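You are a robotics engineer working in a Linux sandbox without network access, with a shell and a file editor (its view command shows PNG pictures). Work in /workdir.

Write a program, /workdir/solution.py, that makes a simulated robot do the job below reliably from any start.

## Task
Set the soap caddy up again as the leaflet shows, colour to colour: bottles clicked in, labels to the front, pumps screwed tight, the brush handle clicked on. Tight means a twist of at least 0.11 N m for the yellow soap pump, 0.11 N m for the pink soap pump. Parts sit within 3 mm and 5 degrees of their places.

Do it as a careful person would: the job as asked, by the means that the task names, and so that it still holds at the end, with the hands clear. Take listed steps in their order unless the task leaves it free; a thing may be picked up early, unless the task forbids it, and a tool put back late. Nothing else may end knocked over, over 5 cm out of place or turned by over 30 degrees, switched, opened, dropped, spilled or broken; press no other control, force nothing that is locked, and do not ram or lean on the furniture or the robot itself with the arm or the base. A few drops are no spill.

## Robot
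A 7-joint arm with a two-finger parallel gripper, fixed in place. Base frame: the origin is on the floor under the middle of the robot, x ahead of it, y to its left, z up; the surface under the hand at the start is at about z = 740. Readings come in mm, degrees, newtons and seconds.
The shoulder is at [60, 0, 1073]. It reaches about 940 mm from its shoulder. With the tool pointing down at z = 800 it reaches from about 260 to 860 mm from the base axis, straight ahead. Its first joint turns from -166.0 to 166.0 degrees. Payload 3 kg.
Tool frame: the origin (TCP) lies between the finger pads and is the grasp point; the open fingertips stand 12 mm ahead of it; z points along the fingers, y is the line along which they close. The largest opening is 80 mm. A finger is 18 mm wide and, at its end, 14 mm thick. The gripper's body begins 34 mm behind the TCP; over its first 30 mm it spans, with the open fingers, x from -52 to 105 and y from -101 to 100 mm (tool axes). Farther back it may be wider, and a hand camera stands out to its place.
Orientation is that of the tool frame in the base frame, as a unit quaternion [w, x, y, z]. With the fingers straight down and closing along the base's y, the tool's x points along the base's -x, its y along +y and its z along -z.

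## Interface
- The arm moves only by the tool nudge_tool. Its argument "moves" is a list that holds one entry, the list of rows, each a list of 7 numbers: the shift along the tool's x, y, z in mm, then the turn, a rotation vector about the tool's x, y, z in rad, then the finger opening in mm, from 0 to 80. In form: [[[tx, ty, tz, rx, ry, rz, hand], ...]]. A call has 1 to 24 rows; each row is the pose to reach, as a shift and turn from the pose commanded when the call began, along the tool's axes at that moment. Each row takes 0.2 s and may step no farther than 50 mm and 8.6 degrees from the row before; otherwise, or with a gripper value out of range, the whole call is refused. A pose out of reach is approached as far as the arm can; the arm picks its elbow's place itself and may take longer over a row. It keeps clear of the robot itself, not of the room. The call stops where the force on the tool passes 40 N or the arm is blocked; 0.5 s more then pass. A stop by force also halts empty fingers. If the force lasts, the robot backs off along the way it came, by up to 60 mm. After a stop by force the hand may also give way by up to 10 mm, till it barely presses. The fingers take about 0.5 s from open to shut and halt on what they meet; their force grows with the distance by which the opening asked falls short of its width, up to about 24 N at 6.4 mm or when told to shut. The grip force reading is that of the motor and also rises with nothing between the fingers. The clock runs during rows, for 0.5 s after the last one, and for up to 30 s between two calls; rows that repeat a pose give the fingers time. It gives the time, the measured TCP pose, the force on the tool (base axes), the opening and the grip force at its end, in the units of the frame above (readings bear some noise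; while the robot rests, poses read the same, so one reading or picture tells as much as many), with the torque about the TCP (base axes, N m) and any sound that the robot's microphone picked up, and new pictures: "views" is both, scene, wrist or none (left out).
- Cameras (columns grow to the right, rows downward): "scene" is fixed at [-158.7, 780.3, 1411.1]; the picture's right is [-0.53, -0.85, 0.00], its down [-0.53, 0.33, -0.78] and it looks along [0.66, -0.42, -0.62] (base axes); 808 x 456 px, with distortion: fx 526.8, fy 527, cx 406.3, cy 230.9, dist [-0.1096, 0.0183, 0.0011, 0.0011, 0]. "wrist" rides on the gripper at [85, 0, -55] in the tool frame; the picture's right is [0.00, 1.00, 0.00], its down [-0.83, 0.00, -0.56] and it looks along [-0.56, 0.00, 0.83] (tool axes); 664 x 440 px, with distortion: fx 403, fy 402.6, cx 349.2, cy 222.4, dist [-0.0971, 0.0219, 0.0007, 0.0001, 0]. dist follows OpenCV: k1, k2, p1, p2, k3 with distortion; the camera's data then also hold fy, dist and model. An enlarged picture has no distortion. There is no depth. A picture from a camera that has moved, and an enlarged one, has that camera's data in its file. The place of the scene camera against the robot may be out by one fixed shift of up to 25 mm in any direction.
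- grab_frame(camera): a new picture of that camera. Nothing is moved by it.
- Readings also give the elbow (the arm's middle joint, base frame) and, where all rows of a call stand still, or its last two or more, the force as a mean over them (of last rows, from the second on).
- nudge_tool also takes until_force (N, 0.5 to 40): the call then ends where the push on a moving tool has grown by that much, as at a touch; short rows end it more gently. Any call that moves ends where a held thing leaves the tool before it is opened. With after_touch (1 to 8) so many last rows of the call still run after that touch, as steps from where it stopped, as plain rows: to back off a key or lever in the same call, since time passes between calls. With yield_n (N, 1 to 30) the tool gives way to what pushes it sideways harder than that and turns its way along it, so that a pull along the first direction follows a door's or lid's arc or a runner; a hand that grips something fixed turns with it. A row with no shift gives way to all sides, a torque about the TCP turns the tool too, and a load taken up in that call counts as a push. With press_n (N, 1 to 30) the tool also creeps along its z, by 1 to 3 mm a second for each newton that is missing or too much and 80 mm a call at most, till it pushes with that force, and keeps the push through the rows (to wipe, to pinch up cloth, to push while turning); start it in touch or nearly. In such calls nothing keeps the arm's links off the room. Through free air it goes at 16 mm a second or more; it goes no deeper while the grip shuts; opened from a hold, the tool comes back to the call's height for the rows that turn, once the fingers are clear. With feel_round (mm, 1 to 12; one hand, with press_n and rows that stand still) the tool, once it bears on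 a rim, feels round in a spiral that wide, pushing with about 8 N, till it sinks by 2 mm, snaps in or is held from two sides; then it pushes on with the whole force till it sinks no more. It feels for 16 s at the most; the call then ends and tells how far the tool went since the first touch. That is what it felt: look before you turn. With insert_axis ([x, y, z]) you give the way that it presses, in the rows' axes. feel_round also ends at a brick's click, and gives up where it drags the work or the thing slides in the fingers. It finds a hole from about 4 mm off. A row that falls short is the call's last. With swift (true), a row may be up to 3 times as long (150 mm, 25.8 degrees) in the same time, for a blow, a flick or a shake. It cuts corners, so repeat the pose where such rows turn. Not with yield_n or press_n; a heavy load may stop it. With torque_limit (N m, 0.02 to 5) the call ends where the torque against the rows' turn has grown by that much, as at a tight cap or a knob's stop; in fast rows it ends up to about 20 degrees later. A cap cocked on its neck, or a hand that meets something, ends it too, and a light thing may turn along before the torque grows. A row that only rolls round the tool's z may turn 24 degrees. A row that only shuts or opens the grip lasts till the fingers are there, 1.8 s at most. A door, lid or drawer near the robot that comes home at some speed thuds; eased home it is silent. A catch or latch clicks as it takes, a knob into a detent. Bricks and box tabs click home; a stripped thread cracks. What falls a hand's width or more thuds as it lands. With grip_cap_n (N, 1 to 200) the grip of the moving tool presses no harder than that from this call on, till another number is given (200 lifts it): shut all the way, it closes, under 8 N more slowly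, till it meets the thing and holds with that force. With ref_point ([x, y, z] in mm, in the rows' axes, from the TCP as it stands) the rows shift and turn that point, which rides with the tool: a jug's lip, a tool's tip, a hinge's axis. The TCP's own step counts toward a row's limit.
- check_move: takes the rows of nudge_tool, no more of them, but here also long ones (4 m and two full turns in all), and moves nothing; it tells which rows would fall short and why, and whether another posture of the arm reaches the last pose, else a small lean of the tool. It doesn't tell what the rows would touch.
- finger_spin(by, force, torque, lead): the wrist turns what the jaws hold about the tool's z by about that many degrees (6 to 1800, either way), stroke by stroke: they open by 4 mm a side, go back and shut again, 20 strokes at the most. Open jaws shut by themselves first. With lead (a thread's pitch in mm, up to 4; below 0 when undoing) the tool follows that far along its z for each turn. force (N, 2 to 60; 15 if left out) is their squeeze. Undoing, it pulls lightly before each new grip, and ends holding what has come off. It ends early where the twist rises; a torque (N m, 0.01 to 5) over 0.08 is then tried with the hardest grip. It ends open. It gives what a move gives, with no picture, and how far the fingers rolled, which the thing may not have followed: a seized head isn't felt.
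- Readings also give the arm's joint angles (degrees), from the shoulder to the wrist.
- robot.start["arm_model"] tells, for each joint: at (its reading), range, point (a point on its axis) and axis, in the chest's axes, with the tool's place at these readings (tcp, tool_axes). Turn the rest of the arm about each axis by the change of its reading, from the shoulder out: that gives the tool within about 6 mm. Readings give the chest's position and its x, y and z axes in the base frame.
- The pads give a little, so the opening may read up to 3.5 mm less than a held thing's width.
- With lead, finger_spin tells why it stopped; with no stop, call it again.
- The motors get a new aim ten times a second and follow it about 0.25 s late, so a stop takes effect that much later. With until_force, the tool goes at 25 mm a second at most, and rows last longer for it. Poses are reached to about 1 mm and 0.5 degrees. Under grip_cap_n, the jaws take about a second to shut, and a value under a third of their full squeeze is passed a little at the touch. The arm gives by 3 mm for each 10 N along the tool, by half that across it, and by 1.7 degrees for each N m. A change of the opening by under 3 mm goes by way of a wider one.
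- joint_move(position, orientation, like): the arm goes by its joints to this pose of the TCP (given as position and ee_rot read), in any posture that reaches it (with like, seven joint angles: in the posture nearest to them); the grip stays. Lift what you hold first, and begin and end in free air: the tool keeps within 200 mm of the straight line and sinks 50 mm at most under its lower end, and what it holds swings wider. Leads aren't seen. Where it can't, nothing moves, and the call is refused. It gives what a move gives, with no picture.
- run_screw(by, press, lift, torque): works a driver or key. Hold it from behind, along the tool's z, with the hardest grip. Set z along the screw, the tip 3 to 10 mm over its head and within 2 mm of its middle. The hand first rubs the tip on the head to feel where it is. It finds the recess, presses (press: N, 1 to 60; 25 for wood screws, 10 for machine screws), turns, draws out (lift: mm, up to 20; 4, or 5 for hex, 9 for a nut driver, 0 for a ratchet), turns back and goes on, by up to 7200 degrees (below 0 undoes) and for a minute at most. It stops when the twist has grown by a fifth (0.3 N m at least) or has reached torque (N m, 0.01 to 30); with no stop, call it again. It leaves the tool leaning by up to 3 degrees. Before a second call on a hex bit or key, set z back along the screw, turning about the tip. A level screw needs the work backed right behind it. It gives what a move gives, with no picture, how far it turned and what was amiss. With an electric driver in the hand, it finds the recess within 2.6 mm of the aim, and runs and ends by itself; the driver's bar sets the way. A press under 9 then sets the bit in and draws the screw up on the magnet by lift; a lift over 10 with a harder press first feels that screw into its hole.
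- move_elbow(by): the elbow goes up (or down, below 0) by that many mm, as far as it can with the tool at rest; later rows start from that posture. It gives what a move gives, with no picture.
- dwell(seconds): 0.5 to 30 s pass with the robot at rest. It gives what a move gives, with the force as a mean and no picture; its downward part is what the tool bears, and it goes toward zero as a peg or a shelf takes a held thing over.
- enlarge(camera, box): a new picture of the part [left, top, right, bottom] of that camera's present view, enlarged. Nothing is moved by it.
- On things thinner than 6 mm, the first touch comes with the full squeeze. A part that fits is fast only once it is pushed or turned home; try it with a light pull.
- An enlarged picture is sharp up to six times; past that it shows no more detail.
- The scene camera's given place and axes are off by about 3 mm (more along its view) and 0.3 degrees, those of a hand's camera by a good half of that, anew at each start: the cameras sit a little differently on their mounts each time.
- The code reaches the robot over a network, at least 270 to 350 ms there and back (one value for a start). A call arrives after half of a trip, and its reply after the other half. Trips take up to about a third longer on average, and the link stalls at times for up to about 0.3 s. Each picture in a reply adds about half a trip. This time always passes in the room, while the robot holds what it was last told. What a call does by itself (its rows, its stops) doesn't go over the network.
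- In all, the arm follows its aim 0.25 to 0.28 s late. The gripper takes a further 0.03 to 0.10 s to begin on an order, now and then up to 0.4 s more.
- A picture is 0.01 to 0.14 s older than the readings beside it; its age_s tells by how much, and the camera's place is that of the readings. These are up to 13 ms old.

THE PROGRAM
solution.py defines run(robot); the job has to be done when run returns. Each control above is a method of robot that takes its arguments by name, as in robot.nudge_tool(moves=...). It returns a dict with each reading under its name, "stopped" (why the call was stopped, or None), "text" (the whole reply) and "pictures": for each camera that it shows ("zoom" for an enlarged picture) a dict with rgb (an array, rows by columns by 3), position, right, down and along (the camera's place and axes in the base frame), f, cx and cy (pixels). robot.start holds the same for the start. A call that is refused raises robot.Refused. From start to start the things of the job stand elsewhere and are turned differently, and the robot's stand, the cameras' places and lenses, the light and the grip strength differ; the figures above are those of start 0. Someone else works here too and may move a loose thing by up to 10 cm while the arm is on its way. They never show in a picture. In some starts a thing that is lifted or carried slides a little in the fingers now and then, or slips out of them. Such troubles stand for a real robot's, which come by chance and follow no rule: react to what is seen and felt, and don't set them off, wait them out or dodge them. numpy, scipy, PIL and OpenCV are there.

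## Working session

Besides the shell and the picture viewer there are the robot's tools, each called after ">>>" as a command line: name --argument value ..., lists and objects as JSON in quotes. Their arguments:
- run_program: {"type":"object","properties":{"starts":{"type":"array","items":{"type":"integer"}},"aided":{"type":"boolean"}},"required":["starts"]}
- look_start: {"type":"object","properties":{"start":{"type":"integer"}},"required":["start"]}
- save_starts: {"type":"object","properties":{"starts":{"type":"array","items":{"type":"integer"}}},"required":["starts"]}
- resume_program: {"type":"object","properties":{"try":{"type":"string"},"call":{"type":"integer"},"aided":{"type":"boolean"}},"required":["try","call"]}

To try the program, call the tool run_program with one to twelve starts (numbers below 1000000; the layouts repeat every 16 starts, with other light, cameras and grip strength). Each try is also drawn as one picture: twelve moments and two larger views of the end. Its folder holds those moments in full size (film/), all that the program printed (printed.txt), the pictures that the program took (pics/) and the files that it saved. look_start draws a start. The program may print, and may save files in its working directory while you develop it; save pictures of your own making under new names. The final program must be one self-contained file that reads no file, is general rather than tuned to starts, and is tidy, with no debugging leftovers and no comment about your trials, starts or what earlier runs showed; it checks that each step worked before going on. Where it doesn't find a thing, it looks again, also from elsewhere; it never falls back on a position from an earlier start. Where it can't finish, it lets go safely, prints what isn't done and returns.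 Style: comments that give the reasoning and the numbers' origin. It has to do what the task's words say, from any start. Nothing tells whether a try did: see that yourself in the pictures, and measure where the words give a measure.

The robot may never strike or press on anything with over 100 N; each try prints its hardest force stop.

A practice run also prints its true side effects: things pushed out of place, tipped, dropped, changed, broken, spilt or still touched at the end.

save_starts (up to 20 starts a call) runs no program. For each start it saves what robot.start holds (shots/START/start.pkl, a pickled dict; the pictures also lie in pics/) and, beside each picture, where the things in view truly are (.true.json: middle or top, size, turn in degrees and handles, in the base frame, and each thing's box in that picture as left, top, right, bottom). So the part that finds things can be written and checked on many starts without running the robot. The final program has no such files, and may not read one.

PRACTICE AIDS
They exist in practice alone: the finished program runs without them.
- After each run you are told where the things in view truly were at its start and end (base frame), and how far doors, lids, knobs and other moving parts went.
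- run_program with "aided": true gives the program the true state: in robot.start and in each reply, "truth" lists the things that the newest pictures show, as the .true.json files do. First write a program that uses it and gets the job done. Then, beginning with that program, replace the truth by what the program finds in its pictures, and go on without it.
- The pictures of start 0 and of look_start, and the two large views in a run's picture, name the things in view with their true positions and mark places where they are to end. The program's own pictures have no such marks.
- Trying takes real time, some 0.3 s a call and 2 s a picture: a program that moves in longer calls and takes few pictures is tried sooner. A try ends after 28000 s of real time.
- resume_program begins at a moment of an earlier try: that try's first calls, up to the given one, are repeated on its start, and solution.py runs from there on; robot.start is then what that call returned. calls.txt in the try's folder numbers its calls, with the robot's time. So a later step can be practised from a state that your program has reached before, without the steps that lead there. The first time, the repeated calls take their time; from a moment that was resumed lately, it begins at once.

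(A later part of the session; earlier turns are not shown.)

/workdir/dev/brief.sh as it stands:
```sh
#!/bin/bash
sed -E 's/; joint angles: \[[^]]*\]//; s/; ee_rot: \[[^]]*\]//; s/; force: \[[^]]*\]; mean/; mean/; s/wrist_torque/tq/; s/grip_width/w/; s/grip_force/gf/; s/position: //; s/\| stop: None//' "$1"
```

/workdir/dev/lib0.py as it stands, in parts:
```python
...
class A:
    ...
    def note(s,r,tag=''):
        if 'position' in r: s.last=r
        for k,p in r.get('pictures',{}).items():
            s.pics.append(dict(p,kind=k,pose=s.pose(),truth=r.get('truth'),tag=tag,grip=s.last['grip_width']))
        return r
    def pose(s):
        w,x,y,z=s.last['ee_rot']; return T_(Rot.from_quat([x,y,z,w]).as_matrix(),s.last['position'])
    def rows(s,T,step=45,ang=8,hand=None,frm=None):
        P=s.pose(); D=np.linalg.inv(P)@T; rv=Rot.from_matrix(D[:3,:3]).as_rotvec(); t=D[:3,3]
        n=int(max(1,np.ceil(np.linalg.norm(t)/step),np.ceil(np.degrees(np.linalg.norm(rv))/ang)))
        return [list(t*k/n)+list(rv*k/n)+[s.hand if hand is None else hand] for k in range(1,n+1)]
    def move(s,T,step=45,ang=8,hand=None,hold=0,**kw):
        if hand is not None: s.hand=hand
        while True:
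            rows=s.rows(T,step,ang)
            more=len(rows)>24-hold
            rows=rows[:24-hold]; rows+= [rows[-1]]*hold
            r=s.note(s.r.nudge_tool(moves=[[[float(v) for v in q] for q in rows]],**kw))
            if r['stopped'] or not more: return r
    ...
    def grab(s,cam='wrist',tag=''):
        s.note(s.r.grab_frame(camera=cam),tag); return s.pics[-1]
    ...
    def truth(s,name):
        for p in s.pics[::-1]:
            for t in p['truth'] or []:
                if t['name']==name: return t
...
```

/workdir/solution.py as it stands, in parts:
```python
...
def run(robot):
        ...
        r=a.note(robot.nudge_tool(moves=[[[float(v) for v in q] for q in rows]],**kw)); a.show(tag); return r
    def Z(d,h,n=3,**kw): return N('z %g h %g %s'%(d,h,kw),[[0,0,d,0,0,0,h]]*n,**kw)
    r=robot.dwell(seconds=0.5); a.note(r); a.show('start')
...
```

```bash
cd /workdir; bash dev/brief.sh runs/012_start12/printed.txt | cut -c1-210 | head -90
```

```text
start | t: 119.7; [563.0, 273.7, 958.6]; mean force: [0.03, -0.13, -0.35]; tq: [0.02, -0.03, 0.04]; w: 32.6; gf: 28.7 |  
880 | t: 123.3; [562.9, 273.5, 880.3]; force: [-1.0, -1.0, -0.2]; tq: [-0.03, -0.01, 0.0]; w: 32.6; gf: 28.6 |  
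z 0 h 44 {} | t: 124.7; [562.9, 273.5, 880.2]; mean force: [0.25, -0.2, -0.04]; tq: [-0.01, -0.02, -0.01]; w: 44.5; gf: 0.2 |  
z 4 h 44 {} | t: 126.1; [562.9, 273.6, 877.0]; mean force: [0.11, 0.07, -0.29]; tq: [0.01, -0.03, -0.02]; w: 44.5; gf: 0.0 |  
z 0 h 0 {'grip_cap_n': 4} | t: 129.5; [562.6, 273.9, 877.1]; mean force: [-0.37, -0.13, 0.05]; tq: [-0.05, -0.05, 0.02]; w: 32.7; gf: 3.1 | ; heard: pop 
z 2 h 0 {} | t: 130.9; [562.9, 273.8, 875.9]; mean force: [-0.95, -0.19, 4.14]; tq: [-0.03, -0.01, 0.0]; w: 32.7; gf: 3.8 |  
z 1 h 0 {} | t: 132.3; [563.1, 274.2, 874.7]; mean force: [-0.74, -0.23, 4.05]; tq: [-0.01, 0.0, -0.02]; w: 32.7; gf: 4.1 |  
z 0 h 0 {'grip_cap_n': 10} | t: 134.2; [563.2, 274.2, 874.7]; mean force: [-1.2, -0.38, 4.32]; tq: [-0.02, 0.03, -0.02]; w: 32.6; gf: 8.1 |  
z 0 h 0 {'grip_cap_n': 200} | t: 136.2; [563.2, 274.2, 874.7]; mean force: [-1.52, -0.51, 4.47]; tq: [0.0, 0.07, 0.01]; w: 32.4; gf: 28.8 |  
turn | t: 138.4; [563.3, 274.3, 873.8]; force: [0.2, 0.0, 5.7]; tq: [-0.07, -0.1, -0.03]; w: 32.4; gf: 28.5 |  
z 0 h 80 {} | t: 140.6; [563.2, 274.3, 873.7]; mean force: [-0.03, 0.1, 0.06]; tq: [0.0, 0.02, 0.03]; w: 80.1; gf: 0.1 |  
back | t: 143.2; [562.9, 274.4, 872.4]; force: [-0.1, 1.3, 1.1]; tq: [0.0, -0.01, -0.02]; w: 80.1; gf: 0.1 |  
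z 0 h 0 {} | t: 145.6; [562.8, 274.3, 872.5]; mean force: [0.0, 0.08, 2.21]; tq: [-0.01, 0.03, 0.04]; w: 33.4; gf: 29.3 |  
z 2 h 0 {} | t: 147.0; [562.8, 274.3, 872.5]; mean force: [-1.27, -0.59, 4.89]; tq: [-0.04, 0.09, 0.03]; w: 33.4; gf: 28.7 |  
   truth pink soap pump [554.0, 280.0, 848.0] -123.0 0 [789.0, 907.0]
   truth hand soap bottle [563.0, 274.0, 810.0] -88.0 0 [754.0, 866.0]
z -3 h 0 {} | t: 149.5; [562.7, 274.2, 872.5]; mean force: [0.47, 0.17, -1.8]; tq: [0.01, 0.02, 0.01]; w: 33.4; gf: 29.3 |  
z -2 h 0 {} | t: 150.9; [562.7, 274.4, 873.9]; mean force: [-0.08, -0.06, -3.05]; tq: [0.0, 0.01, -0.02]; w: 33.4; gf: 29.3 |  
z -2 h 0 {} | t: 152.3; [562.8, 274.2, 876.8]; mean force: [0.3, 0.17, -3.04]; tq: [0.0, 0.0, -0.02]; w: 33.4; gf: 29.1 |  
z -2 h 0 {} | t: 153.7; [562.6, 274.4, 878.6]; mean force: [0.1, 0.13, -3.13]; tq: [-0.02, 0.02, -0.06]; w: 33.4; gf: 28.3 |  
z -2 h 0 {} | t: 155.1; [562.6, 274.2, 880.6]; mean force: [-0.09, 0.43, -3.16]; tq: [0.02, -0.02, -0.02]; w: 33.4; gf: 29.3 |  
z -2 h 0 {} | t: 156.5; [562.6, 274.2, 881.9]; mean force: [0.23, -0.11, -2.8]; tq: [0.03, 0.0, 0.01]; w: 33.4; gf: 28.4 |  
   truth hand soap bottle [563.0, 274.0, 819.0] -88.0 0 [763.0, 875.0]
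z 2 h 0 {} | t: 158.4; [562.7, 274.4, 879.9]; mean force: [0.11, 0.36, -2.94]; tq: [0.02, 0.01, -0.01]; w: 33.4; gf: 28.9 |  
z 2 h 0 {} | t: 159.8; [562.8, 274.2, 878.7]; mean force: [0.05, -0.3, -3.1]; tq: [0.0, 0.01, 0.01]; w: 33.4; gf: 29.0 |  
z 2 h 0 {} | t: 161.2; [562.7, 274.2, 876.7]; mean force: [0.03, -0.09, -2.99]; tq: [0.01, -0.01, 0.02]; w: 33.4; gf: 29.2 |  
z 2 h 0 {} | t: 162.6; [562.8, 274.3, 874.3]; mean force: [0.19, 0.08, -3.06]; tq: [0.02, 0.01, 0.0]; w: 33.4; gf: 28.8 |  
z 2 h 0 {} | t: 164.0; [563.1, 274.5, 873.7]; mean force: [0.28, 0.06, 0.56]; tq: [0.0, -0.02, -0.02]; w: 33.4; gf: 29.1 |  
z 2 h 0 {} | t: 165.4; [562.7, 274.4, 872.7]; mean force: [-1.1, -0.3, 3.11]; tq: [-0.05, 0.04, -0.05]; w: 33.4; gf: 28.2 |  
z 2 h 0 {} | t: 166.8; [562.7, 274.4, 872.7]; mean force: [-2.18, -0.97, 6.73]; tq: [-0.05, 0.07, 0.04]; w: 33.4; gf: 28.8 |  
z 2 h 0 {} | t: 168.2; [562.9, 274.5, 872.7]; mean force: [-3.23, -1.71, 10.95]; tq: [-0.03, 0.09, 0.02]; w: 33.4; gf: 29.2 |  
z 2 h 0 {} | t: 169.6; [563.0, 274.5, 872.6]; mean force: [-4.39, -0.09, 14.26]; tq: [-0.02, 0.09, -0.01]; w: 33.4; gf: 29.0 |  
   truth hand soap bottle [563.0, 275.0, 810.0] -88.0 0 [754.0, 866.0]
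z -2 h 0 {} | t: 171.5; [563.2, 274.4, 872.6]; mean force: [-3.01, 0.59, 10.59]; tq: [-0.02, 0.07, -0.02]; w: 33.4; gf: 28.8 |  
z -2 h 0 {} | t: 172.9; [563.2, 274.5, 872.6]; mean force: [-1.93, -0.58, 6.65]; tq: [-0.01, 0.01, 0.02]; w: 33.4; gf: 29.2 |  
z -2 h 0 {} | t: 174.3; [563.2, 274.5, 872.7]; mean force: [-0.68, -0.15, 2.43]; tq: [-0.02, -0.02, 0.01]; w: 33.4; gf: 28.6 |  
z -2 h 0 {} | t: 175.8; [562.5, 274.2, 872.7]; mean force: [0.26, 0.1, -2.46]; tq: [0.03, -0.01, 0.03]; w: 33.4; gf: 29.5 |  
z -2 h 0 {} | t: 177.2; [562.8, 274.2, 874.8]; mean force: [-0.04, -0.28, -2.87]; tq: [0.0, -0.01, 0.0]; w: 33.4; gf: 28.8 |  
z -2 h 0 {} | t: 178.6; [563.0, 274.0, 876.3]; mean force: [0.16, -0.29, -3.02]; tq: [0.04, 0.01, -0.03]; w: 33.4; gf: 28.9 |  
z -2 h 0 {} | t: 180.0; [563.0, 274.3, 878.6]; mean force: [0.1, 0.05, -3.16]; tq: [0.02, 0.0, 0.0]; w: 33.4; gf: 28.7 |  
z -2 h 0 {} | t: 181.4; [563.0, 274.2, 880.4]; mean force: [-0.04, -0.14, -2.73]; tq: [0.01, 0.0, -0.02]; w: 33.4; gf: 28.6 |  
   truth hand soap bottle [563.0, 274.0, 818.0] -88.0 0 [762.0, 874.0]
```

```bash
cd /workdir; for r in 007 008 009 010; do echo "#### $r"; bash dev/brief.sh runs/${r}_start12/printed.txt | grep -v '^err' | cut -c1-200 | tail -42; done
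```

```text
#### 007
===== sponge rack
at | t: 8.9; [288.3, 603.3, 782.7]; force: [-0.4, 0.2, 0.1]; tq: [-0.03, 0.01, 0.02]; w: 65.4; gf: 0.1 |  
shut | t: 11.4; [288.6, 603.2, 783.4]; mean force: [0.13, -0.23, -0.17]; tq: [-0.02, -0.01, 0.0]; w: 42.8; gf: 29.1 |  
lift | t: 13.3; [288.2, 602.1, 863.8]; force: [-0.2, -1.1, 0.1]; tq: [0.0, 0.01, 0.02]; w: 42.8; gf: 28.8 |  
   truth sponge rack [288.0, 602.0, 843.0] 129.0 0 [820.0, 866.0]
   truth sponge rack [554.0, 418.0, 801.0] 93.0 1 [778.0, 824.0]
touch | t: 27.5; [554.1, 417.5, 797.9]; force: [0.4, 0.1, 0.9]; tq: [0.04, 0.01, -0.02]; w: 42.8; gf: 29.0 | ; stopped in row 8: the force on the tool changed by as much as was asked; the commanded po
[554.26 417.7  797.  ]
   truth sponge rack [554.0, 417.0, 777.0] 93.0 0 [754.0, 800.0]
   truth sponge rack [554.0, 417.0, 777.0] 93.0 0 [754.0, 800.0]
===== brush head
at | t: 41.8; [233.6, 478.5, 771.9]; force: [-0.1, -0.3, -0.3]; tq: [0.0, -0.02, 0.04]; w: 62.6; gf: 0.0 |  
shut | t: 44.4; [233.5, 478.6, 771.7]; mean force: [-0.09, -0.05, 0.0]; tq: [-0.02, 0.02, 0.01]; w: 40.9; gf: 29.3 |  
lift | t: 46.2; [233.3, 478.0, 852.6]; force: [-0.3, -0.2, -0.5]; tq: [0.05, 0.02, 0.0]; w: 40.9; gf: 28.5 |  
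   truth brush head [234.0, 479.0, 844.0] 141.0 0 [821.0, 868.0]
   truth brush head [560.0, 336.0, 812.0] 20.0 0 [789.0, 836.0]
touch | t: 62.4; [559.4, 336.8, 786.5]; force: [-0.1, 0.3, -0.4]; tq: [0.0, -0.01, 0.0]; w: 40.4; gf: 28.3 | ; stopped in row 11: the force on the tool changed by as much as was asked; the commanded p
[559.07 336.84 786.  ]
   truth brush head [559.0, 336.0, 778.0] 20.0 0 [755.0, 802.0]
   truth brush head [559.0, 336.0, 777.0] 20.0 0 [754.0, 801.0]
===== hand soap bottle
at | t: 74.3; [409.2, 540.8, 823.1]; force: [0.0, -0.4, 0.5]; tq: [-0.03, -0.03, 0.01]; w: 77.7; gf: 0.1 |  
shut | t: 76.9; [409.1, 540.6, 823.1]; mean force: [-0.06, -0.29, -0.07]; tq: [-0.02, -0.01, -0.03]; w: 54.0; gf: 29.2 |  
lift | t: 78.5; [409.1, 539.8, 903.8]; force: [-0.3, -0.2, -2.3]; tq: [-0.03, -0.02, -0.03]; w: 54.0; gf: 29.1 |  
   truth hand soap bottle [409.0, 540.0, 876.0] -51.0 0 [820.0, 932.0]
   truth hand soap bottle [562.0, 274.0, 845.0] -87.0 0 [789.0, 901.0]
touch | t: 92.7; [563.1, 273.9, 837.5]; force: [1.3, 2.2, -2.4]; tq: [0.01, -0.14, -0.13]; w: 54.0; gf: 29.2 | ; heard: snap; stopped in row 11: the force on the tool changed by as much as was asked; 
[562.82 273.95 838.  ]
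   truth hand soap bottle [563.0, 274.0, 810.0] -86.0 0 [754.0, 866.0]
   truth hand soap bottle [563.0, 274.0, 810.0] -86.0 0 [754.0, 866.0]
===== pink soap pump
at | t: 106.1; [776.7, 235.0, 838.4]; force: [-0.2, -0.1, -0.2]; tq: [-0.01, -0.01, 0.0]; w: 44.1; gf: 0.0 |  
shut | t: 108.2; [776.7, 235.0, 838.3]; mean force: [0.05, 0.17, -0.25]; tq: [0.0, 0.0, -0.02]; w: 32.4; gf: 29.1 |  
lift | t: 110.0; [776.3, 235.0, 928.8]; force: [-0.4, -0.2, -0.8]; tq: [-0.01, -0.01, 0.01]; w: 32.4; gf: 28.5 |  
   truth pink soap pump [769.0, 228.0, 901.0] -42.0 0 [842.0, 960.0]
   truth pink soap pump [563.0, 264.0, 931.0] 3.0 0 [871.0, 990.0]
touch | t: 125.6; [563.4, 273.7, 876.0]; force: [-0.3, 0.3, 0.9]; tq: [0.01, -0.02, 0.0]; w: 32.4; gf: 29.2 | ; heard: pop; stopped in row 23: the force on the tool changed by as much as was asked; th
[562.82 273.95 873.  ]
   truth pink soap pump [564.0, 264.0, 849.0] 3.0 0 [790.0, 908.0]
#### 008
start | t: 119.7; [563.0, 273.7, 958.6]; mean force: [0.03, -0.13, -0.35]; tq: [0.02, -0.03, 0.04]; w: 32.6; gf: 28.7 |  
886 | t: 122.1; [562.7, 272.8, 885.9]; force: [-0.1, -0.2, -0.1]; tq: [-0.03, 0.01, -0.02]; w: 32.6; gf: 29.2 |  
push | t: 123.5; [562.6, 273.9, 884.9]; mean force: [-0.26, -0.02, -0.31]; tq: [-0.03, 0.01, 0.04]; w: 32.6; gf: 29.1 |  
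push | t: 124.9; [562.8, 273.7, 883.9]; mean force: [0.07, 0.38, -0.41]; tq: [0.02, 0.01, 0.02]; w: 32.6; gf: 29.0 |  
push | t: 126.3; [562.5, 273.8, 882.6]; mean force: [-0.27, 0.1, -0.14]; tq: [0.02, 0.02, 0.01]; w: 32.6; gf: 29.0 |  
push | t: 127.7; [562.6, 273.7, 881.6]; mean force: [-0.29, 0.01, -0.21]; tq: [0.01, -0.03, -0.03]; w: 32.6; gf: 28.6 |  
push | t: 129.1; [562.5, 273.8, 880.8]; mean force: [-0.05, -0.05, -0.24]; tq: [0.01, 0.0, 0.01]; w: 32.6; gf: 29.3 |  
push | t: 130.5; [562.7, 273.8, 879.7]; mean force: [0.02, -0.27, -0.06]; tq: [0.02, 0.03, -0.02]; w: 32.6; gf: 29.0 |  
push | t: 131.9; [562.7, 273.7, 878.7]; mean force: [0.14, -0.19, -0.53]; tq: [0.0, 0.0, -0.01]; w: 32.6; gf: 28.5 |  
push | t: 133.3; [562.7, 273.6, 877.1]; mean force: [-0.65, -0.18, -0.51]; tq: [-0.02, 0.06, 0.02]; w: 32.6; gf: 29.6 | ; heard: pop 
push | t: 134.8; [562.7, 273.7, 877.1]; mean force: [-0.66, -0.32, -0.24]; tq: [-0.02, 0.01, -0.03]; w: 32.6; gf: 28.9 |  
push | t: 136.2; [562.6, 273.6, 877.0]; mean force: [-0.93, -0.11, 2.63]; tq: [0.02, -0.02, 0.02]; w: 32.6; gf: 29.0 |  
push | t: 137.6; [562.7, 273.7, 877.0]; mean force: [-1.19, -0.58, 4.94]; tq: [-0.03, 0.02, 0.0]; w: 32.6; gf: 28.7 |  
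push | t: 138.9; [562.8, 273.7, 877.0]; mean force: [-1.81, -1.05, 7.01]; tq: [-0.01, 0.0, 0.02]; w: 32.6; gf: 29.4 |  
   truth pink soap pump [564.0, 264.0, 849.0] 4.0 0 [790.0, 908.0]
   truth hand soap bottle [563.0, 274.0, 810.0] -87.0 0 [754.0, 866.0]
turn | t: 141.3; [562.8, 273.8, 876.9]; mean force: [-1.93, -0.78, 6.33]; tq: [-0.08, 0.04, 0.03]; w: 32.6; gf: 28.7 |  
turn | t: 142.7; [562.8, 273.9, 876.8]; mean force: [-1.85, -1.62, 6.8]; tq: [-0.05, 0.05, 0.01]; w: 32.6; gf: 29.1 |  
turn | t: 144.1; [562.8, 274.1, 876.8]; mean force: [-1.1, -1.84, 7.39]; tq: [-0.07, 0.07, -0.02]; w: 32.6; gf: 28.9 |  
turn | t: 145.5; [562.5, 274.3, 876.9]; mean force: [-1.37, -1.21, 7.27]; tq: [-0.04, 0.04, 0.0]; w: 32.6; gf: 28.6 |  
turn | t: 146.9; [562.7, 274.4, 876.8]; mean force: [-1.64, -0.34, 7.13]; tq: [-0.06, -0.07, -0.03]; w: 32.6; gf: 29.2 |  
turn | t: 148.4; [562.9, 274.3, 876.7]; mean force: [-0.62, 1.07, 6.93]; tq: [-0.07, -0.14, 0.04]; w: 32.6; gf: 29.1 |  
turn | t: 149.8; [562.8, 274.4, 876.6]; mean force: [-0.96, 1.23, 6.9]; tq: [-0.09, 0.06, -0.05]; w: 32.6; gf: 28.8 |  
turn | t: 151.2; [562.8, 274.4, 876.6]; mean force: [1.43, 1.1, 6.21]; tq: [-0.09, -0.05, 0.01]; w: 32.6; gf: 28.5 |  
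turn | t: 152.6; [562.8, 274.4, 876.5]; mean force: [0.16, 0.64, 5.28]; tq: [-0.03, 0.0, 0.0]; w: 32.6; gf: 29.1 |  
turn | t: 154.0; [562.8, 274.3, 876.4]; mean force: [0.43, 1.59, 5.17]; tq: [-0.03, 0.04, 0.02]; w: 32.6; gf: 28.8 |  
turn | t: 155.5; [562.9, 273.8, 876.2]; mean force: [1.17, 1.59, 4.45]; tq: [-0.01, -0.05, -0.01]; w: 32.6; gf: 29.7 |  
turn | t: 156.9; [563.0, 273.9, 876.1]; mean force: [1.01, 0.04, 4.48]; tq: [-0.06, -0.08, -0.05]; w: 32.6; gf: 28.5 |  
turn | t: 158.3; [563.1, 273.9, 876.0]; mean force: [-0.38, -0.37, 4.67]; tq: [0.04, 0.04, -0.03]; w: 32.6; gf: 29.0 |  
turn | t: 159.7; [563.3, 273.8, 876.0]; mean force: [0.41, 0.74, 4.97]; tq: [-0.04, -0.17, 0.02]; w: 32.6; gf: 29.2 |  
   truth pink soap pump [556.0, 281.0, 848.0] -136.0 0 [788.0, 907.0]
   truth hand soap bottle [563.0, 273.0, 810.0] -87.0 0 [754.0, 866.0]
#### 009
fine | t: 270.9; [562.9, 270.6, 874.7]; mean force: [-1.73, -2.36, 2.04]; tq: [-0.61, -0.04, 0.48]; w: 33.9; gf: 28.6 |  
  yaw 162.06697073401403 [0.43, 0.41, 0.37]
fine | t: 276.2; [562.9, 270.6, 874.9]; mean force: [-3.0, -2.18, 2.73]; tq: [-0.63, -0.02, 0.43]; w: 33.5; gf: 29.2 |  
  yaw 159.9813993275269 [0.38, 0.35, 0.34]
fine | t: 281.8; [563.4, 270.5, 875.1]; mean force: [-1.77, -1.84, 2.35]; tq: [-0.5, -0.07, 0.44]; w: 33.4; gf: 28.8 |  
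  yaw 158.11105805679142 [0.38, 0.37, 0.34]
fine | t: 287.1; [563.3, 270.9, 875.0]; mean force: [-1.77, -1.9, 2.75]; tq: [-0.45, -0.07, 0.37]; w: 33.2; gf: 29.3 |  
  yaw 155.88467563286886 [0.33, 0.33, 0.35]
fine | t: 292.4; [562.9, 272.0, 874.9]; mean force: [-0.16, -0.99, 2.82]; tq: [-0.22, -0.02, 0.27]; w: 33.2; gf: 29.0 |  
  yaw 153.99416568867846 [0.25, 0.25, 0.22]
fine | t: 298.1; [562.4, 272.5, 874.6]; mean force: [-1.9, 1.42, 2.11]; tq: [0.01, 0.04, 0.27]; w: 33.1; gf: 28.9 |  
  yaw 151.87512937217576 [0.31, 0.3, 0.3]
fine | t: 303.4; [562.7, 272.6, 874.7]; mean force: [-1.33, 2.34, 2.59]; tq: [0.15, -0.02, 0.31]; w: 33.2; gf: 28.9 |  
  yaw 149.7356061703862 [0.27, 0.27, 0.26]
fine | t: 308.7; [562.5, 272.7, 874.6]; mean force: [-0.55, 2.93, 2.17]; tq: [0.12, -0.05, 0.3]; w: 33.2; gf: 29.2 |  
  yaw 148.20734718821615 [0.29, 0.26, 0.26]
fine | t: 314.2; [563.0, 272.6, 874.7]; mean force: [-0.55, 3.28, 2.93]; tq: [0.19, -0.09, 0.21]; w: 32.9; gf: 29.2 |  
  yaw 145.67068610620768 [0.26, 0.24, 0.2]
fine | t: 319.4; [562.9, 272.6, 874.7]; mean force: [-0.81, 3.85, 2.42]; tq: [0.19, -0.05, 0.2]; w: 33.0; gf: 29.0 |  
  yaw 143.74927268604873 [0.19, 0.21, 0.2]
fine | t: 324.8; [563.0, 272.4, 874.9]; mean force: [-0.78, 3.65, 2.79]; tq: [0.22, -0.05, 0.15]; w: 32.5; gf: 28.9 |  
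  yaw 141.46574719372623 [0.13, 0.16, 0.11]
fine | t: 330.1; [563.3, 272.1, 874.9]; mean force: [-0.71, 3.65, 2.68]; tq: [0.13, -0.09, 0.2]; w: 32.6; gf: 29.3 |  
  yaw 139.6546817527337 [0.22, 0.21, 0.25]
fine | t: 335.4; [563.0, 272.5, 874.9]; mean force: [-0.45, 2.98, 3.41]; tq: [0.04, -0.06, 0.4]; w: 32.3; gf: 29.0 |  
  yaw 138.05938900201485 [0.39, 0.35, 0.35]
fine | t: 340.8; [562.6, 272.7, 874.9]; mean force: [-0.74, 3.79, 2.55]; tq: [0.04, -0.06, 0.53]; w: 32.3; gf: 28.9 |  
  yaw 136.42053097398045 [0.49, 0.5, 0.47]
fine | t: 346.0; [562.6, 273.1, 875.0]; mean force: [-0.7, 5.27, 2.84]; tq: [0.13, -0.01, 0.62]; w: 32.3; gf: 29.2 |  
  yaw 134.61303633830371 [0.67, 0.65, 0.63]
fine | t: 351.5; [562.6, 273.1, 875.0]; mean force: [-2.37, 5.7, 3.34]; tq: [0.09, 0.04, 0.7]; w: 32.3; gf: 28.7 |  
  yaw 132.46175139879517 [0.68, 0.71, 0.71]
fine | t: 356.9; [562.3, 272.9, 875.2]; mean force: [-2.29, 6.34, 2.7]; tq: [0.15, -0.01, 0.58]; w: 32.9; gf: 28.7 |  
  yaw 130.56300554396822 [0.6, 0.6, 0.57]
fine | t: 362.1; [562.4, 272.8, 875.2]; mean force: [-0.58, 3.5, 2.61]; tq: [0.09, -0.08, 0.39]; w: 32.9; gf: 29.2 |  
  yaw 127.89994688652422 [0.37, 0.39, 0.36]
fine | t: 367.4; [562.9, 272.4, 875.2]; mean force: [-1.5, 2.51, 3.08]; tq: [-0.04, 0.01, 0.36]; w: 33.2; gf: 28.5 |  
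  yaw 126.10531820180127 [0.34, 0.38, 0.37]
fine | t: 372.8; [562.9, 271.8, 875.0]; mean force: [-0.3, 2.27, 2.64]; tq: [0.05, -0.04, 0.29]; w: 33.2; gf: 29.0 |  
  yaw 123.95250203304226 [0.32, 0.28, 0.31]
   truth pink soap pump [565.0, 279.0, 844.0] -178.0 4 [783.0, 905.0]
   truth hand soap bottle [564.0, 271.0, 812.0] -88.0 4 [754.0, 871.0]
#### 010
start | t: 139.9; [562.8, 273.7, 877.2]; mean force: [-2.22, -1.38, 9.18]; tq: [-0.05, 0.06, 0.01]; w: 32.7; gf: 28.9 |  
step 2 | t: 141.3; [563.0, 273.8, 877.2]; mean force: [-3.44, -1.46, 10.91]; tq: [-0.04, 0.12, 0.0]; w: 32.7; gf: 29.2 |  
step 2 | t: 142.7; [563.0, 273.8, 877.2]; mean force: [-2.41, -2.35, 14.57]; tq: [-0.1, 0.11, 0.0]; w: 32.7; gf: 28.6 |  
step 2 | t: 144.1; [563.3, 274.0, 877.2]; mean force: [-5.19, -3.0, 19.37]; tq: [-0.08, 0.11, -0.04]; w: 32.7; gf: 29.1 |  
step 2 | t: 145.5; [563.4, 274.3, 877.0]; mean force: [-5.02, -3.39, 22.57]; tq: [-0.08, 0.14, -0.02]; w: 32.7; gf: 28.5 |  
step 2 | t: 146.9; [563.5, 274.3, 877.0]; mean force: [-5.48, -2.47, 26.24]; tq: [-0.03, 0.09, -0.04]; w: 32.7; gf: 29.3 |  
   truth hand soap bottle [564.0, 275.0, 810.0] -87.0 0 [754.0, 866.0]
step -2 | t: 148.9; [563.7, 274.4, 877.0]; mean force: [-4.36, -1.68, 22.32]; tq: [-0.01, 0.06, 0.02]; w: 32.7; gf: 29.2 |  
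step -2 | t: 150.3; [563.7, 274.4, 877.0]; mean force: [-3.16, -0.73, 18.48]; tq: [0.02, 0.0, -0.02]; w: 32.7; gf: 29.0 |  
step -2 | t: 151.7; [563.7, 274.4, 877.0]; mean force: [-1.47, -0.24, 14.12]; tq: [0.05, -0.03, -0.03]; w: 32.7; gf: 29.0 |  
step -2 | t: 153.1; [563.7, 274.4, 877.1]; mean force: [-0.49, 0.48, 9.81]; tq: [0.08, -0.07, -0.04]; w: 32.7; gf: 28.8 |  
step -2 | t: 154.5; [563.7, 274.3, 877.1]; mean force: [1.17, 1.31, 5.68]; tq: [0.11, -0.08, -0.02]; w: 32.7; gf: 29.5 |  
step -1 | t: 155.9; [563.5, 274.2, 877.1]; mean force: [1.61, 1.69, 3.53]; tq: [0.13, -0.11, -0.02]; w: 32.7; gf: 29.1 |  
step -1 | t: 157.3; [563.5, 274.1, 877.1]; mean force: [1.62, 1.79, 3.75]; tq: [0.1, -0.1, 0.0]; w: 32.7; gf: 28.7 |  
step -1 | t: 158.7; [562.7, 273.6, 877.1]; mean force: [0.62, 0.12, 0.1]; tq: [0.08, -0.14, 0.02]; w: 32.7; gf: 29.1 |  
step -1 | t: 160.1; [562.7, 273.6, 877.3]; mean force: [-0.01, 0.3, -2.49]; tq: [0.0, -0.02, 0.05]; w: 32.7; gf: 28.7 |  
step -1 | t: 161.5; [562.8, 273.5, 878.4]; mean force: [0.5, 0.09, -2.66]; tq: [-0.01, -0.05, -0.02]; w: 32.7; gf: 29.0 |  
step -1 | t: 163.0; [562.8, 273.5, 878.4]; mean force: [0.3, 0.5, -2.9]; tq: [0.01, -0.03, 0.01]; w: 32.7; gf: 29.3 |  
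step -1 | t: 164.3; [562.7, 273.9, 880.8]; mean force: [-0.13, -0.01, -0.24]; tq: [-0.02, 0.03, 0.02]; w: 32.7; gf: 28.8 |  
step -1 | t: 165.8; [562.7, 273.9, 882.1]; mean force: [-0.23, 0.13, -0.56]; tq: [-0.01, 0.0, -0.02]; w: 32.7; gf: 29.4 |  
step -1 | t: 167.2; [562.7, 273.8, 883.3]; mean force: [-0.6, -0.36, -0.14]; tq: [0.0, -0.01, -0.01]; w: 32.7; gf: 28.8 |  
step -1 | t: 168.6; [562.7, 273.7, 884.3]; mean force: [-0.16, 0.25, -0.24]; tq: [-0.01, 0.0, -0.01]; w: 32.7; gf: 28.7 |  
   truth hand soap bottle [563.0, 274.0, 811.0] -87.0 0 [755.0, 867.0]
   truth pink soap pump [564.0, 264.0, 856.0] 4.0 0 [797.0, 915.0]
step 0.7 | t: 170.8; [562.7, 273.7, 884.3]; mean force: [0.16, 0.24, -0.39]; tq: [0.01, 0.03, 0.0]; w: 32.7; gf: 29.2 |  
step 0.7 | t: 172.3; [562.6, 273.6, 882.6]; mean force: [-0.12, -0.02, 0.02]; tq: [0.01, 0.01, 0.04]; w: 32.7; gf: 29.1 |  
step 0.7 | t: 173.7; [562.9, 273.8, 881.5]; mean force: [0.01, -0.01, -0.42]; tq: [0.0, 0.03, 0.01]; w: 32.7; gf: 28.8 |  
step 0.7 | t: 175.1; [562.9, 273.8, 881.5]; mean force: [0.07, 0.05, -0.48]; tq: [-0.01, -0.01, -0.01]; w: 32.7; gf: 29.1 |  
step 0.7 | t: 176.5; [562.7, 273.9, 880.4]; mean force: [0.14, -0.08, -0.14]; tq: [0.02, -0.01, 0.0]; w: 32.7; gf: 28.9 |  
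step 0.7 | t: 177.9; [562.8, 273.7, 879.2]; mean force: [0.21, 0.07, -0.29]; tq: [-0.01, -0.01, -0.01]; w: 32.7; gf: 28.7 |  
step 0.7 | t: 179.3; [562.8, 273.7, 879.3]; mean force: [0.41, 0.14, 0.09]; tq: [0.0, -0.03, -0.02]; w: 32.7; gf: 29.2 |  
step 0.7 | t: 180.7; [562.8, 273.6, 878.2]; mean force: [0.11, 0.36, -0.18]; tq: [0.02, 0.02, -0.01]; w: 32.7; gf: 28.4 |  
step 0.7 | t: 182.1; [562.9, 273.7, 877.9]; mean force: [-0.16, 0.24, 1.78]; tq: [-0.03, -0.01, 0.0]; w: 32.7; gf: 28.7 |  
step 0.7 | t: 183.4; [562.9, 273.6, 877.9]; mean force: [-0.07, -0.05, 2.33]; tq: [0.03, -0.03, 0.02]; w: 32.7; gf: 29.3 |  
step 0.7 | t: 184.9; [562.6, 273.3, 877.1]; mean force: [-0.72, -0.32, 3.27]; tq: [0.08, -0.07, 0.0]; w: 32.7; gf: 29.1 |  
step 0.7 | t: 186.2; [562.6, 273.4, 877.1]; mean force: [-1.23, -0.6, 5.03]; tq: [0.05, -0.06, -0.03]; w: 32.7; gf: 29.3 |  
step 0.7 | t: 187.6; [562.6, 273.4, 877.1]; mean force: [-0.87, -0.54, 4.78]; tq: [0.03, -0.1, -0.01]; w: 32.7; gf: 29.2 |  
step 0.7 | t: 189.0; [562.6, 273.4, 877.1]; mean force: [-1.92, -0.77, 7.05]; tq: [0.02, -0.03, -0.04]; w: 32.7; gf: 29.3 |  
step 0.7 | t: 190.4; [562.7, 273.5, 877.1]; mean force: [-2.17, -1.29, 9.23]; tq: [0.03, -0.01, 0.01]; w: 32.7; gf: 29.1 |  
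step 0.7 | t: 191.8; [562.8, 273.5, 877.1]; mean force: [-2.09, -1.26, 8.96]; tq: [0.02, -0.01, -0.02]; w: 32.7; gf: 28.6 |  
   truth hand soap bottle [563.0, 274.0, 810.0] -87.0 0 [754.0, 866.0]
   truth pink soap pump [564.0, 264.0, 849.0] 3.0 0 [790.0, 908.0]
```

```bash
cd /workdir; for r in 006; do echo "#### $r"; bash dev/brief.sh runs/${r}_start12/printed.txt | grep -v '^err' | cut -c1-260 | tail -62; done; cat dev/e3.py
```

```text
#### 006
at | t: 6.4; [288.1, 603.5, 785.0]; force: [-0.7, -0.1, 0.0]; tq: [-0.03, 0.01, 0.04]; w: 65.4; gf: 0.0 |  
shut | t: 9.0; [288.2, 603.4, 784.8]; mean force: [0.12, 0.06, 0.14]; tq: [0.01, 0.01, 0.01]; w: 42.3; gf: 28.6 |  
lift | t: 11.2; [288.6, 602.3, 864.8]; force: [0.2, 0.4, 0.4]; tq: [0.02, 0.01, 0.0]; w: 0.1; gf: 20.2 | ; stopped in row 2: the held thing left the tool; the commanded pose is now the measured one | stop: stopped in row 2: the held thing left the tool; the co
   truth sponge rack [288.0, 601.0, 763.0] 128.0 0 [740.0, 786.0]
   truth sponge rack [288.0, 601.0, 763.0] 128.0 0 [740.0, 786.0]
touch | t: 23.8; [554.5, 417.6, 790.8]; force: [0.0, -0.7, -0.3]; tq: [0.0, 0.01, -0.01]; w: 0.1; gf: 20.4 |  
[554.26 417.7  799.  ]
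   truth sponge rack [288.0, 601.0, 763.0] 128.0 0 [740.0, 786.0]
   truth sponge rack [288.0, 601.0, 763.0] 128.0 0 [740.0, 786.0]
===== scouring sponge
at | t: 33.9; [457.8, 211.4, 790.8]; force: [0.5, -0.4, 0.8]; tq: [-0.03, 0.01, 0.0]; w: 49.9; gf: 0.1 |  
shut | t: 36.0; [457.8, 211.3, 790.8]; mean force: [0.12, 0.12, -0.16]; tq: [-0.02, 0.02, -0.06]; w: 26.1; gf: 29.2 |  
lift | t: 37.2; [456.9, 211.5, 870.8]; force: [-0.4, -0.2, -0.7]; tq: [-0.01, 0.0, -0.01]; w: 26.1; gf: 29.7 |  
   truth scouring sponge [457.0, 211.0, 848.0] -76.0 0 [820.0, 876.0]
   truth scouring sponge [554.0, 417.0, 840.0] -86.0 1 [812.0, 868.0]
touch | t: 50.9; [554.8, 417.7, 804.7]; force: [0.0, -0.2, 1.3]; tq: [0.03, 0.0, 0.0]; w: 26.1; gf: 28.8 | ; stopped in row 21: the force on the tool changed by as much as was asked; the commanded pose now lies on the row's line, as far along as the tool got |
[554.26 417.7  808.  ]
   truth scouring sponge [555.0, 417.0, 782.0] -86.0 1 [754.0, 810.0]
   truth scouring sponge [554.0, 417.0, 782.0] -86.0 0 [754.0, 810.0]
===== brush head
at | t: 62.6; [233.8, 477.5, 771.7]; force: [-0.5, -0.4, -0.6]; tq: [0.02, 0.01, 0.0]; w: 62.4; gf: 0.1 |  
shut | t: 65.2; [233.8, 477.6, 771.8]; mean force: [-0.11, 0.15, 0.26]; tq: [-0.01, 0.03, 0.01]; w: 40.9; gf: 29.2 |  
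lift | t: 66.4; [233.3, 477.0, 850.9]; force: [0.1, -0.1, -0.6]; tq: [0.01, 0.0, 0.02]; w: 40.9; gf: 29.0 |  
   truth brush head [234.0, 478.0, 843.0] 141.0 0 [819.0, 866.0]
   truth brush head [559.0, 336.0, 813.0] 24.0 0 [789.0, 837.0]
touch | t: 80.7; [559.4, 336.7, 786.2]; force: [-0.2, 0.5, 0.3]; tq: [0.0, 0.02, 0.03]; w: 40.9; gf: 29.5 | ; stopped in row 14: the force on the tool changed by as much as was asked; the commanded pose now lies on the row's line, as far along as the tool got 
[559.07 336.84 786.  ]
   truth brush head [559.0, 336.0, 778.0] 24.0 0 [755.0, 802.0]
   truth brush head [559.0, 336.0, 777.0] 24.0 0 [754.0, 801.0]
===== hand soap bottle
at | t: 90.3; [408.6, 540.3, 823.9]; force: [-0.5, -0.6, -0.4]; tq: [-0.01, -0.02, 0.02]; w: 77.8; gf: 0.0 |  
shut | t: 92.8; [408.9, 541.0, 824.2]; mean force: [0.14, 0.57, 1.54]; tq: [-0.09, 0.04, 0.01]; w: 53.9; gf: 28.9 |  
lift | t: 94.2; [408.3, 540.3, 903.0]; force: [-0.8, 0.1, -2.2]; tq: [0.03, 0.02, -0.01]; w: 53.9; gf: 29.0 |  
   truth hand soap bottle [409.0, 540.0, 875.0] -51.0 0 [819.0, 931.0]
   truth hand soap bottle [563.0, 273.0, 845.0] -87.0 0 [788.0, 901.0]
touch | t: 106.3; [563.1, 274.8, 838.3]; force: [0.1, 4.0, -3.1]; tq: [-0.01, 0.15, -0.09]; w: 53.9; gf: 28.9 | ; heard: snap; stopped in row 14: the force on the tool changed by as much as was asked; the commanded pose now lies on the row's line, as far along
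[562.82 273.95 838.  ]
   truth hand soap bottle [563.0, 274.0, 810.0] -87.0 0 [754.0, 866.0]
push | t: 108.1; [563.1, 274.8, 838.3]; mean force: [0.62, 2.72, -2.43]; tq: [0.03, 0.14, -0.03]; w: 53.9; gf: 28.9 |  
push | t: 109.5; [563.1, 274.8, 838.3]; mean force: [0.32, 3.01, -0.54]; tq: [0.06, 0.2, -0.02]; w: 53.9; gf: 29.2 |  
push | t: 110.9; [563.1, 274.8, 838.3]; mean force: [-0.61, 2.53, 1.53]; tq: [0.01, 0.21, 0.04]; w: 53.9; gf: 28.9 |  
push | t: 112.3; [563.1, 274.7, 838.3]; mean force: [-1.43, 1.96, 4.01]; tq: [0.0, 0.22, -0.01]; w: 53.9; gf: 29.2 |  
push | t: 113.7; [563.1, 274.7, 838.3]; mean force: [-1.95, 1.8, 6.76]; tq: [-0.03, 0.24, 0.01]; w: 53.9; gf: 28.9 |  
push | t: 115.1; [563.1, 274.7, 838.3]; mean force: [-2.43, 1.63, 8.49]; tq: [-0.02, 0.22, 0.03]; w: 53.9; gf: 29.3 |  
push | t: 116.5; [563.2, 274.7, 838.3]; mean force: [-4.33, 0.83, 12.71]; tq: [-0.11, 0.26, 0.03]; w: 53.9; gf: 28.9 |  
push | t: 117.9; [563.2, 274.7, 838.3]; mean force: [-4.03, 0.5, 13.18]; tq: [-0.08, 0.24, -0.07]; w: 53.9; gf: 29.2 |  
push | t: 119.3; [563.2, 274.7, 838.3]; mean force: [-5.24, 0.27, 15.37]; tq: [-0.08, 0.26, -0.07]; w: 53.9; gf: 28.9 |  
push | t: 120.7; [563.2, 274.7, 838.3]; mean force: [-5.84, 0.11, 17.34]; tq: [-0.05, 0.3, -0.04]; w: 53.9; gf: 28.8 |  
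push | t: 122.1; [563.3, 274.7, 838.3]; mean force: [-6.59, -0.95, 19.77]; tq: [-0.04, 0.35, -0.07]; w: 53.9; gf: 29.1 |  
push | t: 123.5; [563.3, 274.7, 838.3]; mean force: [-7.47, -1.32, 22.24]; tq: [-0.12, 0.32, -0.08]; w: 53.9; gf: 29.0 |  
   truth hand soap bottle [563.0, 274.0, 810.0] -87.0 0 [754.0, 866.0]
pull | t: 125.4; [563.4, 274.7, 838.3]; mean force: [-6.49, -0.81, 19.81]; tq: [-0.1, 0.29, 0.01]; w: 53.9; gf: 28.7 |  
pull | t: 126.9; [563.4, 274.7, 838.3]; mean force: [-5.97, -0.38, 18.11]; tq: [-0.01, 0.26, 0.0]; w: 53.9; gf: 28.8 |  
pull | t: 128.3; [563.4, 274.7, 838.3]; mean force: [-4.24, 0.18, 13.17]; tq: [-0.05, 0.23, 0.04]; w: 53.9; gf: 29.2 |  
pull | t: 129.7; [563.4, 274.7, 838.3]; mean force: [-2.79, 0.98, 8.7]; tq: [0.07, 0.19, -0.09]; w: 53.9; gf: 29.5 |  
pull | t: 131.1; [563.4, 274.7, 838.3]; mean force: [0.98, 2.4, 5.79]; tq: [0.06, 0.18, -0.09]; w: 53.9; gf: 28.7 |  
pull | t: 132.5; [563.4, 274.7, 838.3]; mean force: [0.01, 2.46, 2.14]; tq: [0.08, 0.15, 0.0]; w: 53.9; gf: 28.9 |  
pull | t: 133.9; [563.4, 274.7, 838.3]; mean force: [0.75, 2.91, -0.2]; tq: [0.06, 0.12, -0.05]; w: 53.9; gf: 29.3 |  
pull | t: 135.3; [563.4, 274.7, 838.3]; mean force: [1.8, 3.14, -2.54]; tq: [0.14, 0.1, -0.11]; w: 53.9; gf: 28.9 |  
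pull | t: 136.8; [563.0, 273.7, 840.1]; mean force: [-0.04, 1.63, -3.48]; tq: [0.08, 0.0, 0.02]; w: 53.9; gf: 28.9 | ; heard: pop 
   truth hand soap bottle [563.0, 273.0, 812.0] -87.0 0 [756.0, 868.0]
   truth hand soap bottle [563.0, 273.0, 811.0] -87.0 0 [755.0, 867.0]
def run(robot):
    a=A(robot)
    C=np.array([556.1,386.75,0]); cy=-86.59
    def cad(x,z): return C+rz(cy)@np.array([x,0,z])+[0,0,740]
    def go(p,yaw,lean=0,h=960):
        U=a.pose(); U[2,3]=max(h,U[2,3]); a.move(U)
        a.move(down([p[0],p[1],h],yaw,lean)); a.move(down(p,yaw,lean),step=30); a.move(down(p,yaw,lean))
    def snap(tag,dz=-30,mm=90):
        a.grab('wrist',tag); a.zoom('scene',a.pose()[:3,3]+[0,0,dz],mm,tag)
    def T(n):
        a.grab('scene'); t=a.truth(n); print('   truth',t['name'],t['centre'],t['yaw'],t['tilt'],t['foot_top_z'])
    def job(n,p,yaw,w,q,yaw2,force,pre=25):
        print('=====',n)
        a.hand=w; go(p,yaw); a.show('at'); snap(n+' open')
        a.grip(0,grip_cap_n=200); a.show('shut')
        a.shift([0,0,80]); a.show('lift'); snap(n+' held'); T(n)
        go(q+[0,0,pre],yaw2); snap(n+' over'); T(n)
        r=a.move(down(q+[0,0,-8],yaw2),step=3,until_force=5); a.show('touch'); print(q); T(n)
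        if force:
            for k in range(12):
                r=a.note(robot.nudge_tool(moves=[[[0,0,1,0,0,0,0]]*3])); a.show('push')
                if r['mean force'][2]>force or r['stopped']: break
            T(n)
            for k in range(12):
                r=a.note(robot.nudge_tool(moves=[[[0,0,-1.5,0,0,0,0]]*3])); a.show('pull')
                if r['mean force'][2]<-3 or r['stopped']: break
            T(n)
        a.grip(w); a.shift([0,0,100]); T(n)
    job('sponge rack',[288.6,603.5,785],129.5-180+0,65,cad(-31,14+45),cy,0)
    job('scouring sponge',[458.4,211.3,740+50],-76.5,50,cad(-31,14+4+50),cy,0,pre=55)
    job('brush head',[234.4,478.1,740+32],30,62,cad(50,14+32),cy,0,pre=35)
    job('hand soap bottle',[409.1,540.8,740+84],-51.25,78,cad(113,14+84),cy,30,pre=35)
    a.save()
```

```bash
cd /workdir/dev; cat > lib1.py <<'EOF'
class B(A):
    def show(s,tag,r=None):
        r=r or s.last; f=r.get('mean force',r['force'])
        extra=r['text'].split('1.0]]')[-1].replace('\n','; ')
        P=s.pose()
        print('%-22s p %s yaw %.0f F %s tq %s w %.1f %s'%(tag[:22],np.array(r['position']),np.degrees(np.arctan2(-P[1,0],-P[0,0])),np.array(f),np.array(r['wrist_torque']),r['grip_width'],extra[:230]))
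    def T(s,*ns):
        s.grab('scene')
        for n in ns:
            t=s.truth(n); print('   truth',t['name'],t['centre'],t['yaw'],t['tilt'],t['foot_top_z'])
    def N(s,tag,rows,**kw):
        r=s.note(s.r.nudge_tool(moves=[[[float(v) for v in q] for q in rows]],**kw)); s.hand=rows[-1][6]; s.show(tag); return r
    def Z(s,d,h=None,n=3,**kw):
        h=s.hand if h is None else h
        return s.N('z %g h %g %s'%(d,h,kw or ''),[[0,0,d,0,0,0,h]]*n,**kw)
    def spin(s,**kw):
        r=s.note(s.r.finger_spin(**kw)); s.show('spin'); return r
EOF
cat > e7.py <<'EOF'
def run(robot):
    a=B(robot); a.hand=0
    P=a.pose(); P[2,3]=895; a.move(P,step=10); a.show('895')
    a.Z(26)
    a.T('pink soap pump','hand soap bottle')
    a.N('turn',[[0,0,0.14*k,0,0,np.radians(20*k),0] for k in range(1,8)])
    a.Z(-4)
    for k in range(4): a.Z(-1.5)
    a.Z(-28); a.T('hand soap bottle')
    a.Z(26); a.Z(3); a.Z(3); a.Z(3); a.Z(3); a.T('hand soap bottle')
EOF
cat lib0.py lib1.py e7.py > ../solution.py
```

```text
(no output)
```

>>> resume_program --try "007_start12" --call 103 --aided true

```text
start 12: the program ran to its end; ended at 141 s after 17 calls; force stops 0; side effects: ss pump2 is still touched; picture: runs/013_start12/film.png
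truly, at the start (base frame, mm): soap caddy middle [556.0, 387.0, 760.0], turned -87.0 degrees; sponge rack middle [289.0, 603.0, 763.0], turned 130.0 degrees; scouring sponge middle [459.0, 211.0, 768.0], turned -76.0 degrees; brush head middle [235.0, 478.0, 763.0], turned 141.0 degrees; dish soap bottle middle [390.0, 778.0, 796.0], turned -171.0 degrees; yellow soap pump middle [729.0, 265.0, 811.0], turned -42.0 degrees; hand soap bottle middle [409.0, 541.0, 796.0], turned -51.0 degrees; pink soap pump middle [770.0, 228.0, 811.0], turned -42.0 degrees; brush handle middle [818.0, 199.0, 806.0], turned -42.0 degrees
truly, at the end (base frame, mm): soap caddy middle [556.0, 387.0, 760.0], turned -87.0 degrees; scouring sponge middle [459.0, 211.0, 768.0], turned -76.0 degrees; brush head middle [559.0, 336.0, 777.0], turned 17.0 degrees; dish soap bottle middle [390.0, 778.0, 796.0], turned -171.0 degrees; yellow soap pump middle [729.0, 265.0, 811.0], turned -42.0 degrees; hand soap bottle middle [563.0, 274.0, 810.0], turned -87.0 degrees; pink soap pump middle [556.0, 281.0, 847.0], turned -136.0 degrees; brush handle middle [818.0, 199.0, 806.0], turned -42.0 degrees; drying stand middle [777.0, 236.0, 781.0], turned -42.0 degrees; leaflet middle [687.0, 663.0, 873.0], turned -42.0 degrees
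895                    p [562.7 273.7 895.6] yaw 48 F [ 0.1 -0.4 -0.6] tq [ 0.02 -0.03  0.04] w 32.6 
z 26 h 0               p [563.2 274.1 875.7] yaw 48 F [-3.42  0.14 14.05] tq [-0.06  0.09  0.02] w 32.6 ; heard: pop
   truth pink soap pump [564.0, 264.0, 849.0] 4.0 0 [790.0, 908.0]
   truth hand soap bottle [563.0, 274.0, 810.0] -87.0 0 [754.0, 866.0]
turn                   p [563.2 274.  874.5] yaw -91 F [-2.3  1.3 16.3] tq [-0.19  0.15 -0.06] w 32.6 
z -4 h 0               p [563.1 273.8 874.6] yaw -91 F [0.52 2.24 7.65] tq [-0.01  0.04  0.01] w 32.6 
z -1.5 h 0             p [563.1 273.9 874.6] yaw -91 F [0.78 1.15 5.33] tq [-0.06  0.01  0.03] w 32.6 
z -1.5 h 0             p [562.8 273.7 874.6] yaw -91 F [0.99 0.29 0.44] tq [ 0.   -0.07 -0.03] w 32.6 
z -1.5 h 0             p [562.5 273.6 875.7] yaw -91 F [ 0.25  0.02 -2.01] tq [-0.01 -0.03  0.01] w 32.6 
z -1.5 h 0             p [562.7 273.5 877. ] yaw -91 F [ 0.14  0.01 -3.13] tq [ 0.02 -0.05  0.02] w 32.6 
z -28 h 0              p [562.9 273.5 905.8] yaw -91 F [-0.17 -0.42 -2.48] tq [ 0.01 -0.02 -0.02] w 32.6 
   truth hand soap bottle [563.0, 274.0, 841.0] -87.0 0 [785.0, 897.0]
z 26 h 0               p [561.9 273.6 879.5] yaw -91 F [ 0.56  0.11 -3.28] tq [-0.01 -0.01  0.01] w 32.6 
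z 3 h 0                p [562.4 273.7 876.3] yaw -91 F [ 0.35  0.27 -3.32] tq [ 0.01 -0.06  0.01] w 32.6 
z 3 h 0                p [562.8 273.7 875.6] yaw -91 F [-0.2   0.04  2.41] tq [ 0.03 -0.02  0.  ] w 32.6 
z 3 h 0                p [562.6 274.  874.5] yaw -91 F [-2.13 -0.24  7.45] tq [-0.02  0.02  0.  ] w 32.6 
z 3 h 0                p [562.6 274.1 874.4] yaw -91 F [-1.15 -1.74 13.31] tq [-0.12  0.05  0.03] w 32.6 
   truth hand soap bottle [563.0, 274.0, 810.0] -87.0 0 [754.0, 866.0]
```

```bash
cd /workdir/dev; cat > e8.py <<'EOF'
def run(robot):
    a=B(robot); a.hand=0
    P=a.pose(); P[2,3]=886; a.move(P,step=10); P[2,3]=880.5; a.move(P,step=3); a.show('880')
    a.Z(0,44); a.Z(4,44)
    a.spin(by=90,force=10,lead=2.5)
    a.T('pink soap pump','hand soap bottle')
    a.spin(by=1200,force=15,lead=2.5,torque=0.2)
    a.T('pink soap pump','hand soap bottle')
EOF
cat lib0.py lib1.py e8.py > ../solution.py
```

```text
(no output)
```

>>> resume_program --try "007_start12" --call 103 --aided true

```text
start 12: the program ran to its end; ended at 204 s after 8 calls; force stops 0; side effects: none; picture: runs/014_start12/film.png
truly, at the start (base frame, mm): soap caddy middle [556.0, 387.0, 760.0], turned -87.0 degrees; sponge rack middle [289.0, 603.0, 763.0], turned 130.0 degrees; scouring sponge middle [459.0, 211.0, 768.0], turned -76.0 degrees; brush head middle [235.0, 478.0, 763.0], turned 141.0 degrees; dish soap bottle middle [390.0, 778.0, 796.0], turned -171.0 degrees; yellow soap pump middle [729.0, 265.0, 811.0], turned -42.0 degrees; hand soap bottle middle [409.0, 541.0, 796.0], turned -51.0 degrees; pink soap pump middle [770.0, 228.0, 811.0], turned -42.0 degrees; brush handle middle [818.0, 199.0, 806.0], turned -42.0 degrees
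truly, at the end (base frame, mm): soap caddy middle [556.0, 387.0, 760.0], turned -87.0 degrees; sponge rack middle [555.0, 418.0, 777.0], turned 93.0 degrees; scouring sponge middle [459.0, 211.0, 768.0], turned -76.0 degrees; dish soap bottle middle [390.0, 778.0, 796.0], turned -171.0 degrees; yellow soap pump middle [729.0, 265.0, 811.0], turned -42.0 degrees; hand soap bottle middle [563.0, 274.0, 810.0], turned -86.0 degrees; pink soap pump middle [562.0, 284.0, 841.0], turned -175.0 degrees; brush handle middle [818.0, 199.0, 806.0], turned -42.0 degrees; drying stand middle [777.0, 236.0, 781.0], turned -42.0 degrees; leaflet middle [687.0, 663.0, 873.0], turned -42.0 degrees
880                    p [562.9 274.3 879.8] yaw 48 F [-0.7  0.4 -1. ] tq [0.01 0.04 0.01] w 32.6 
z 0 h 44               p [562.8 274.3 879.9] yaw 48 F [-0.22 -0.04 -0.05] tq [-0.03  0.01  0.04] w 44.6 
z 4 h 44               p [562.9 274.1 876. ] yaw 48 F [-0.18 -0.04  0.01] tq [ 0.04 -0.01  0.02] w 44.6 
spin                   p [562.9 274.  875.1] yaw -42 F [ 0.  -0.1 -0.7] tq [ 0.02 -0.02  0.01] w 32.9 ; heard: pop; fingers rolled: 90.0; strokes: 2; stopped: it has come off its thread and is still held
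   truth pink soap pump [554.0, 272.0, 848.0] -87.0 0 [789.0, 908.0]
   truth hand soap bottle [563.0, 273.0, 810.0] -87.0 0 [754.0, 867.0]
spin                   p [562.8 273.6 869. ] yaw 92 F [ 0.03  0.12 -0.21] tq [-0.03 -0.02 -0.02] w 50.6 ; fingers rolled: 815.0; strokes: 7; stopped: the twist at the wrist rose to the torque asked for
   truth pink soap pump [562.0, 284.0, 841.0] -175.0 0 [782.0, 900.0]
   truth hand soap bottle [563.0, 274.0, 810.0] -86.0 0 [754.0, 866.0]
```

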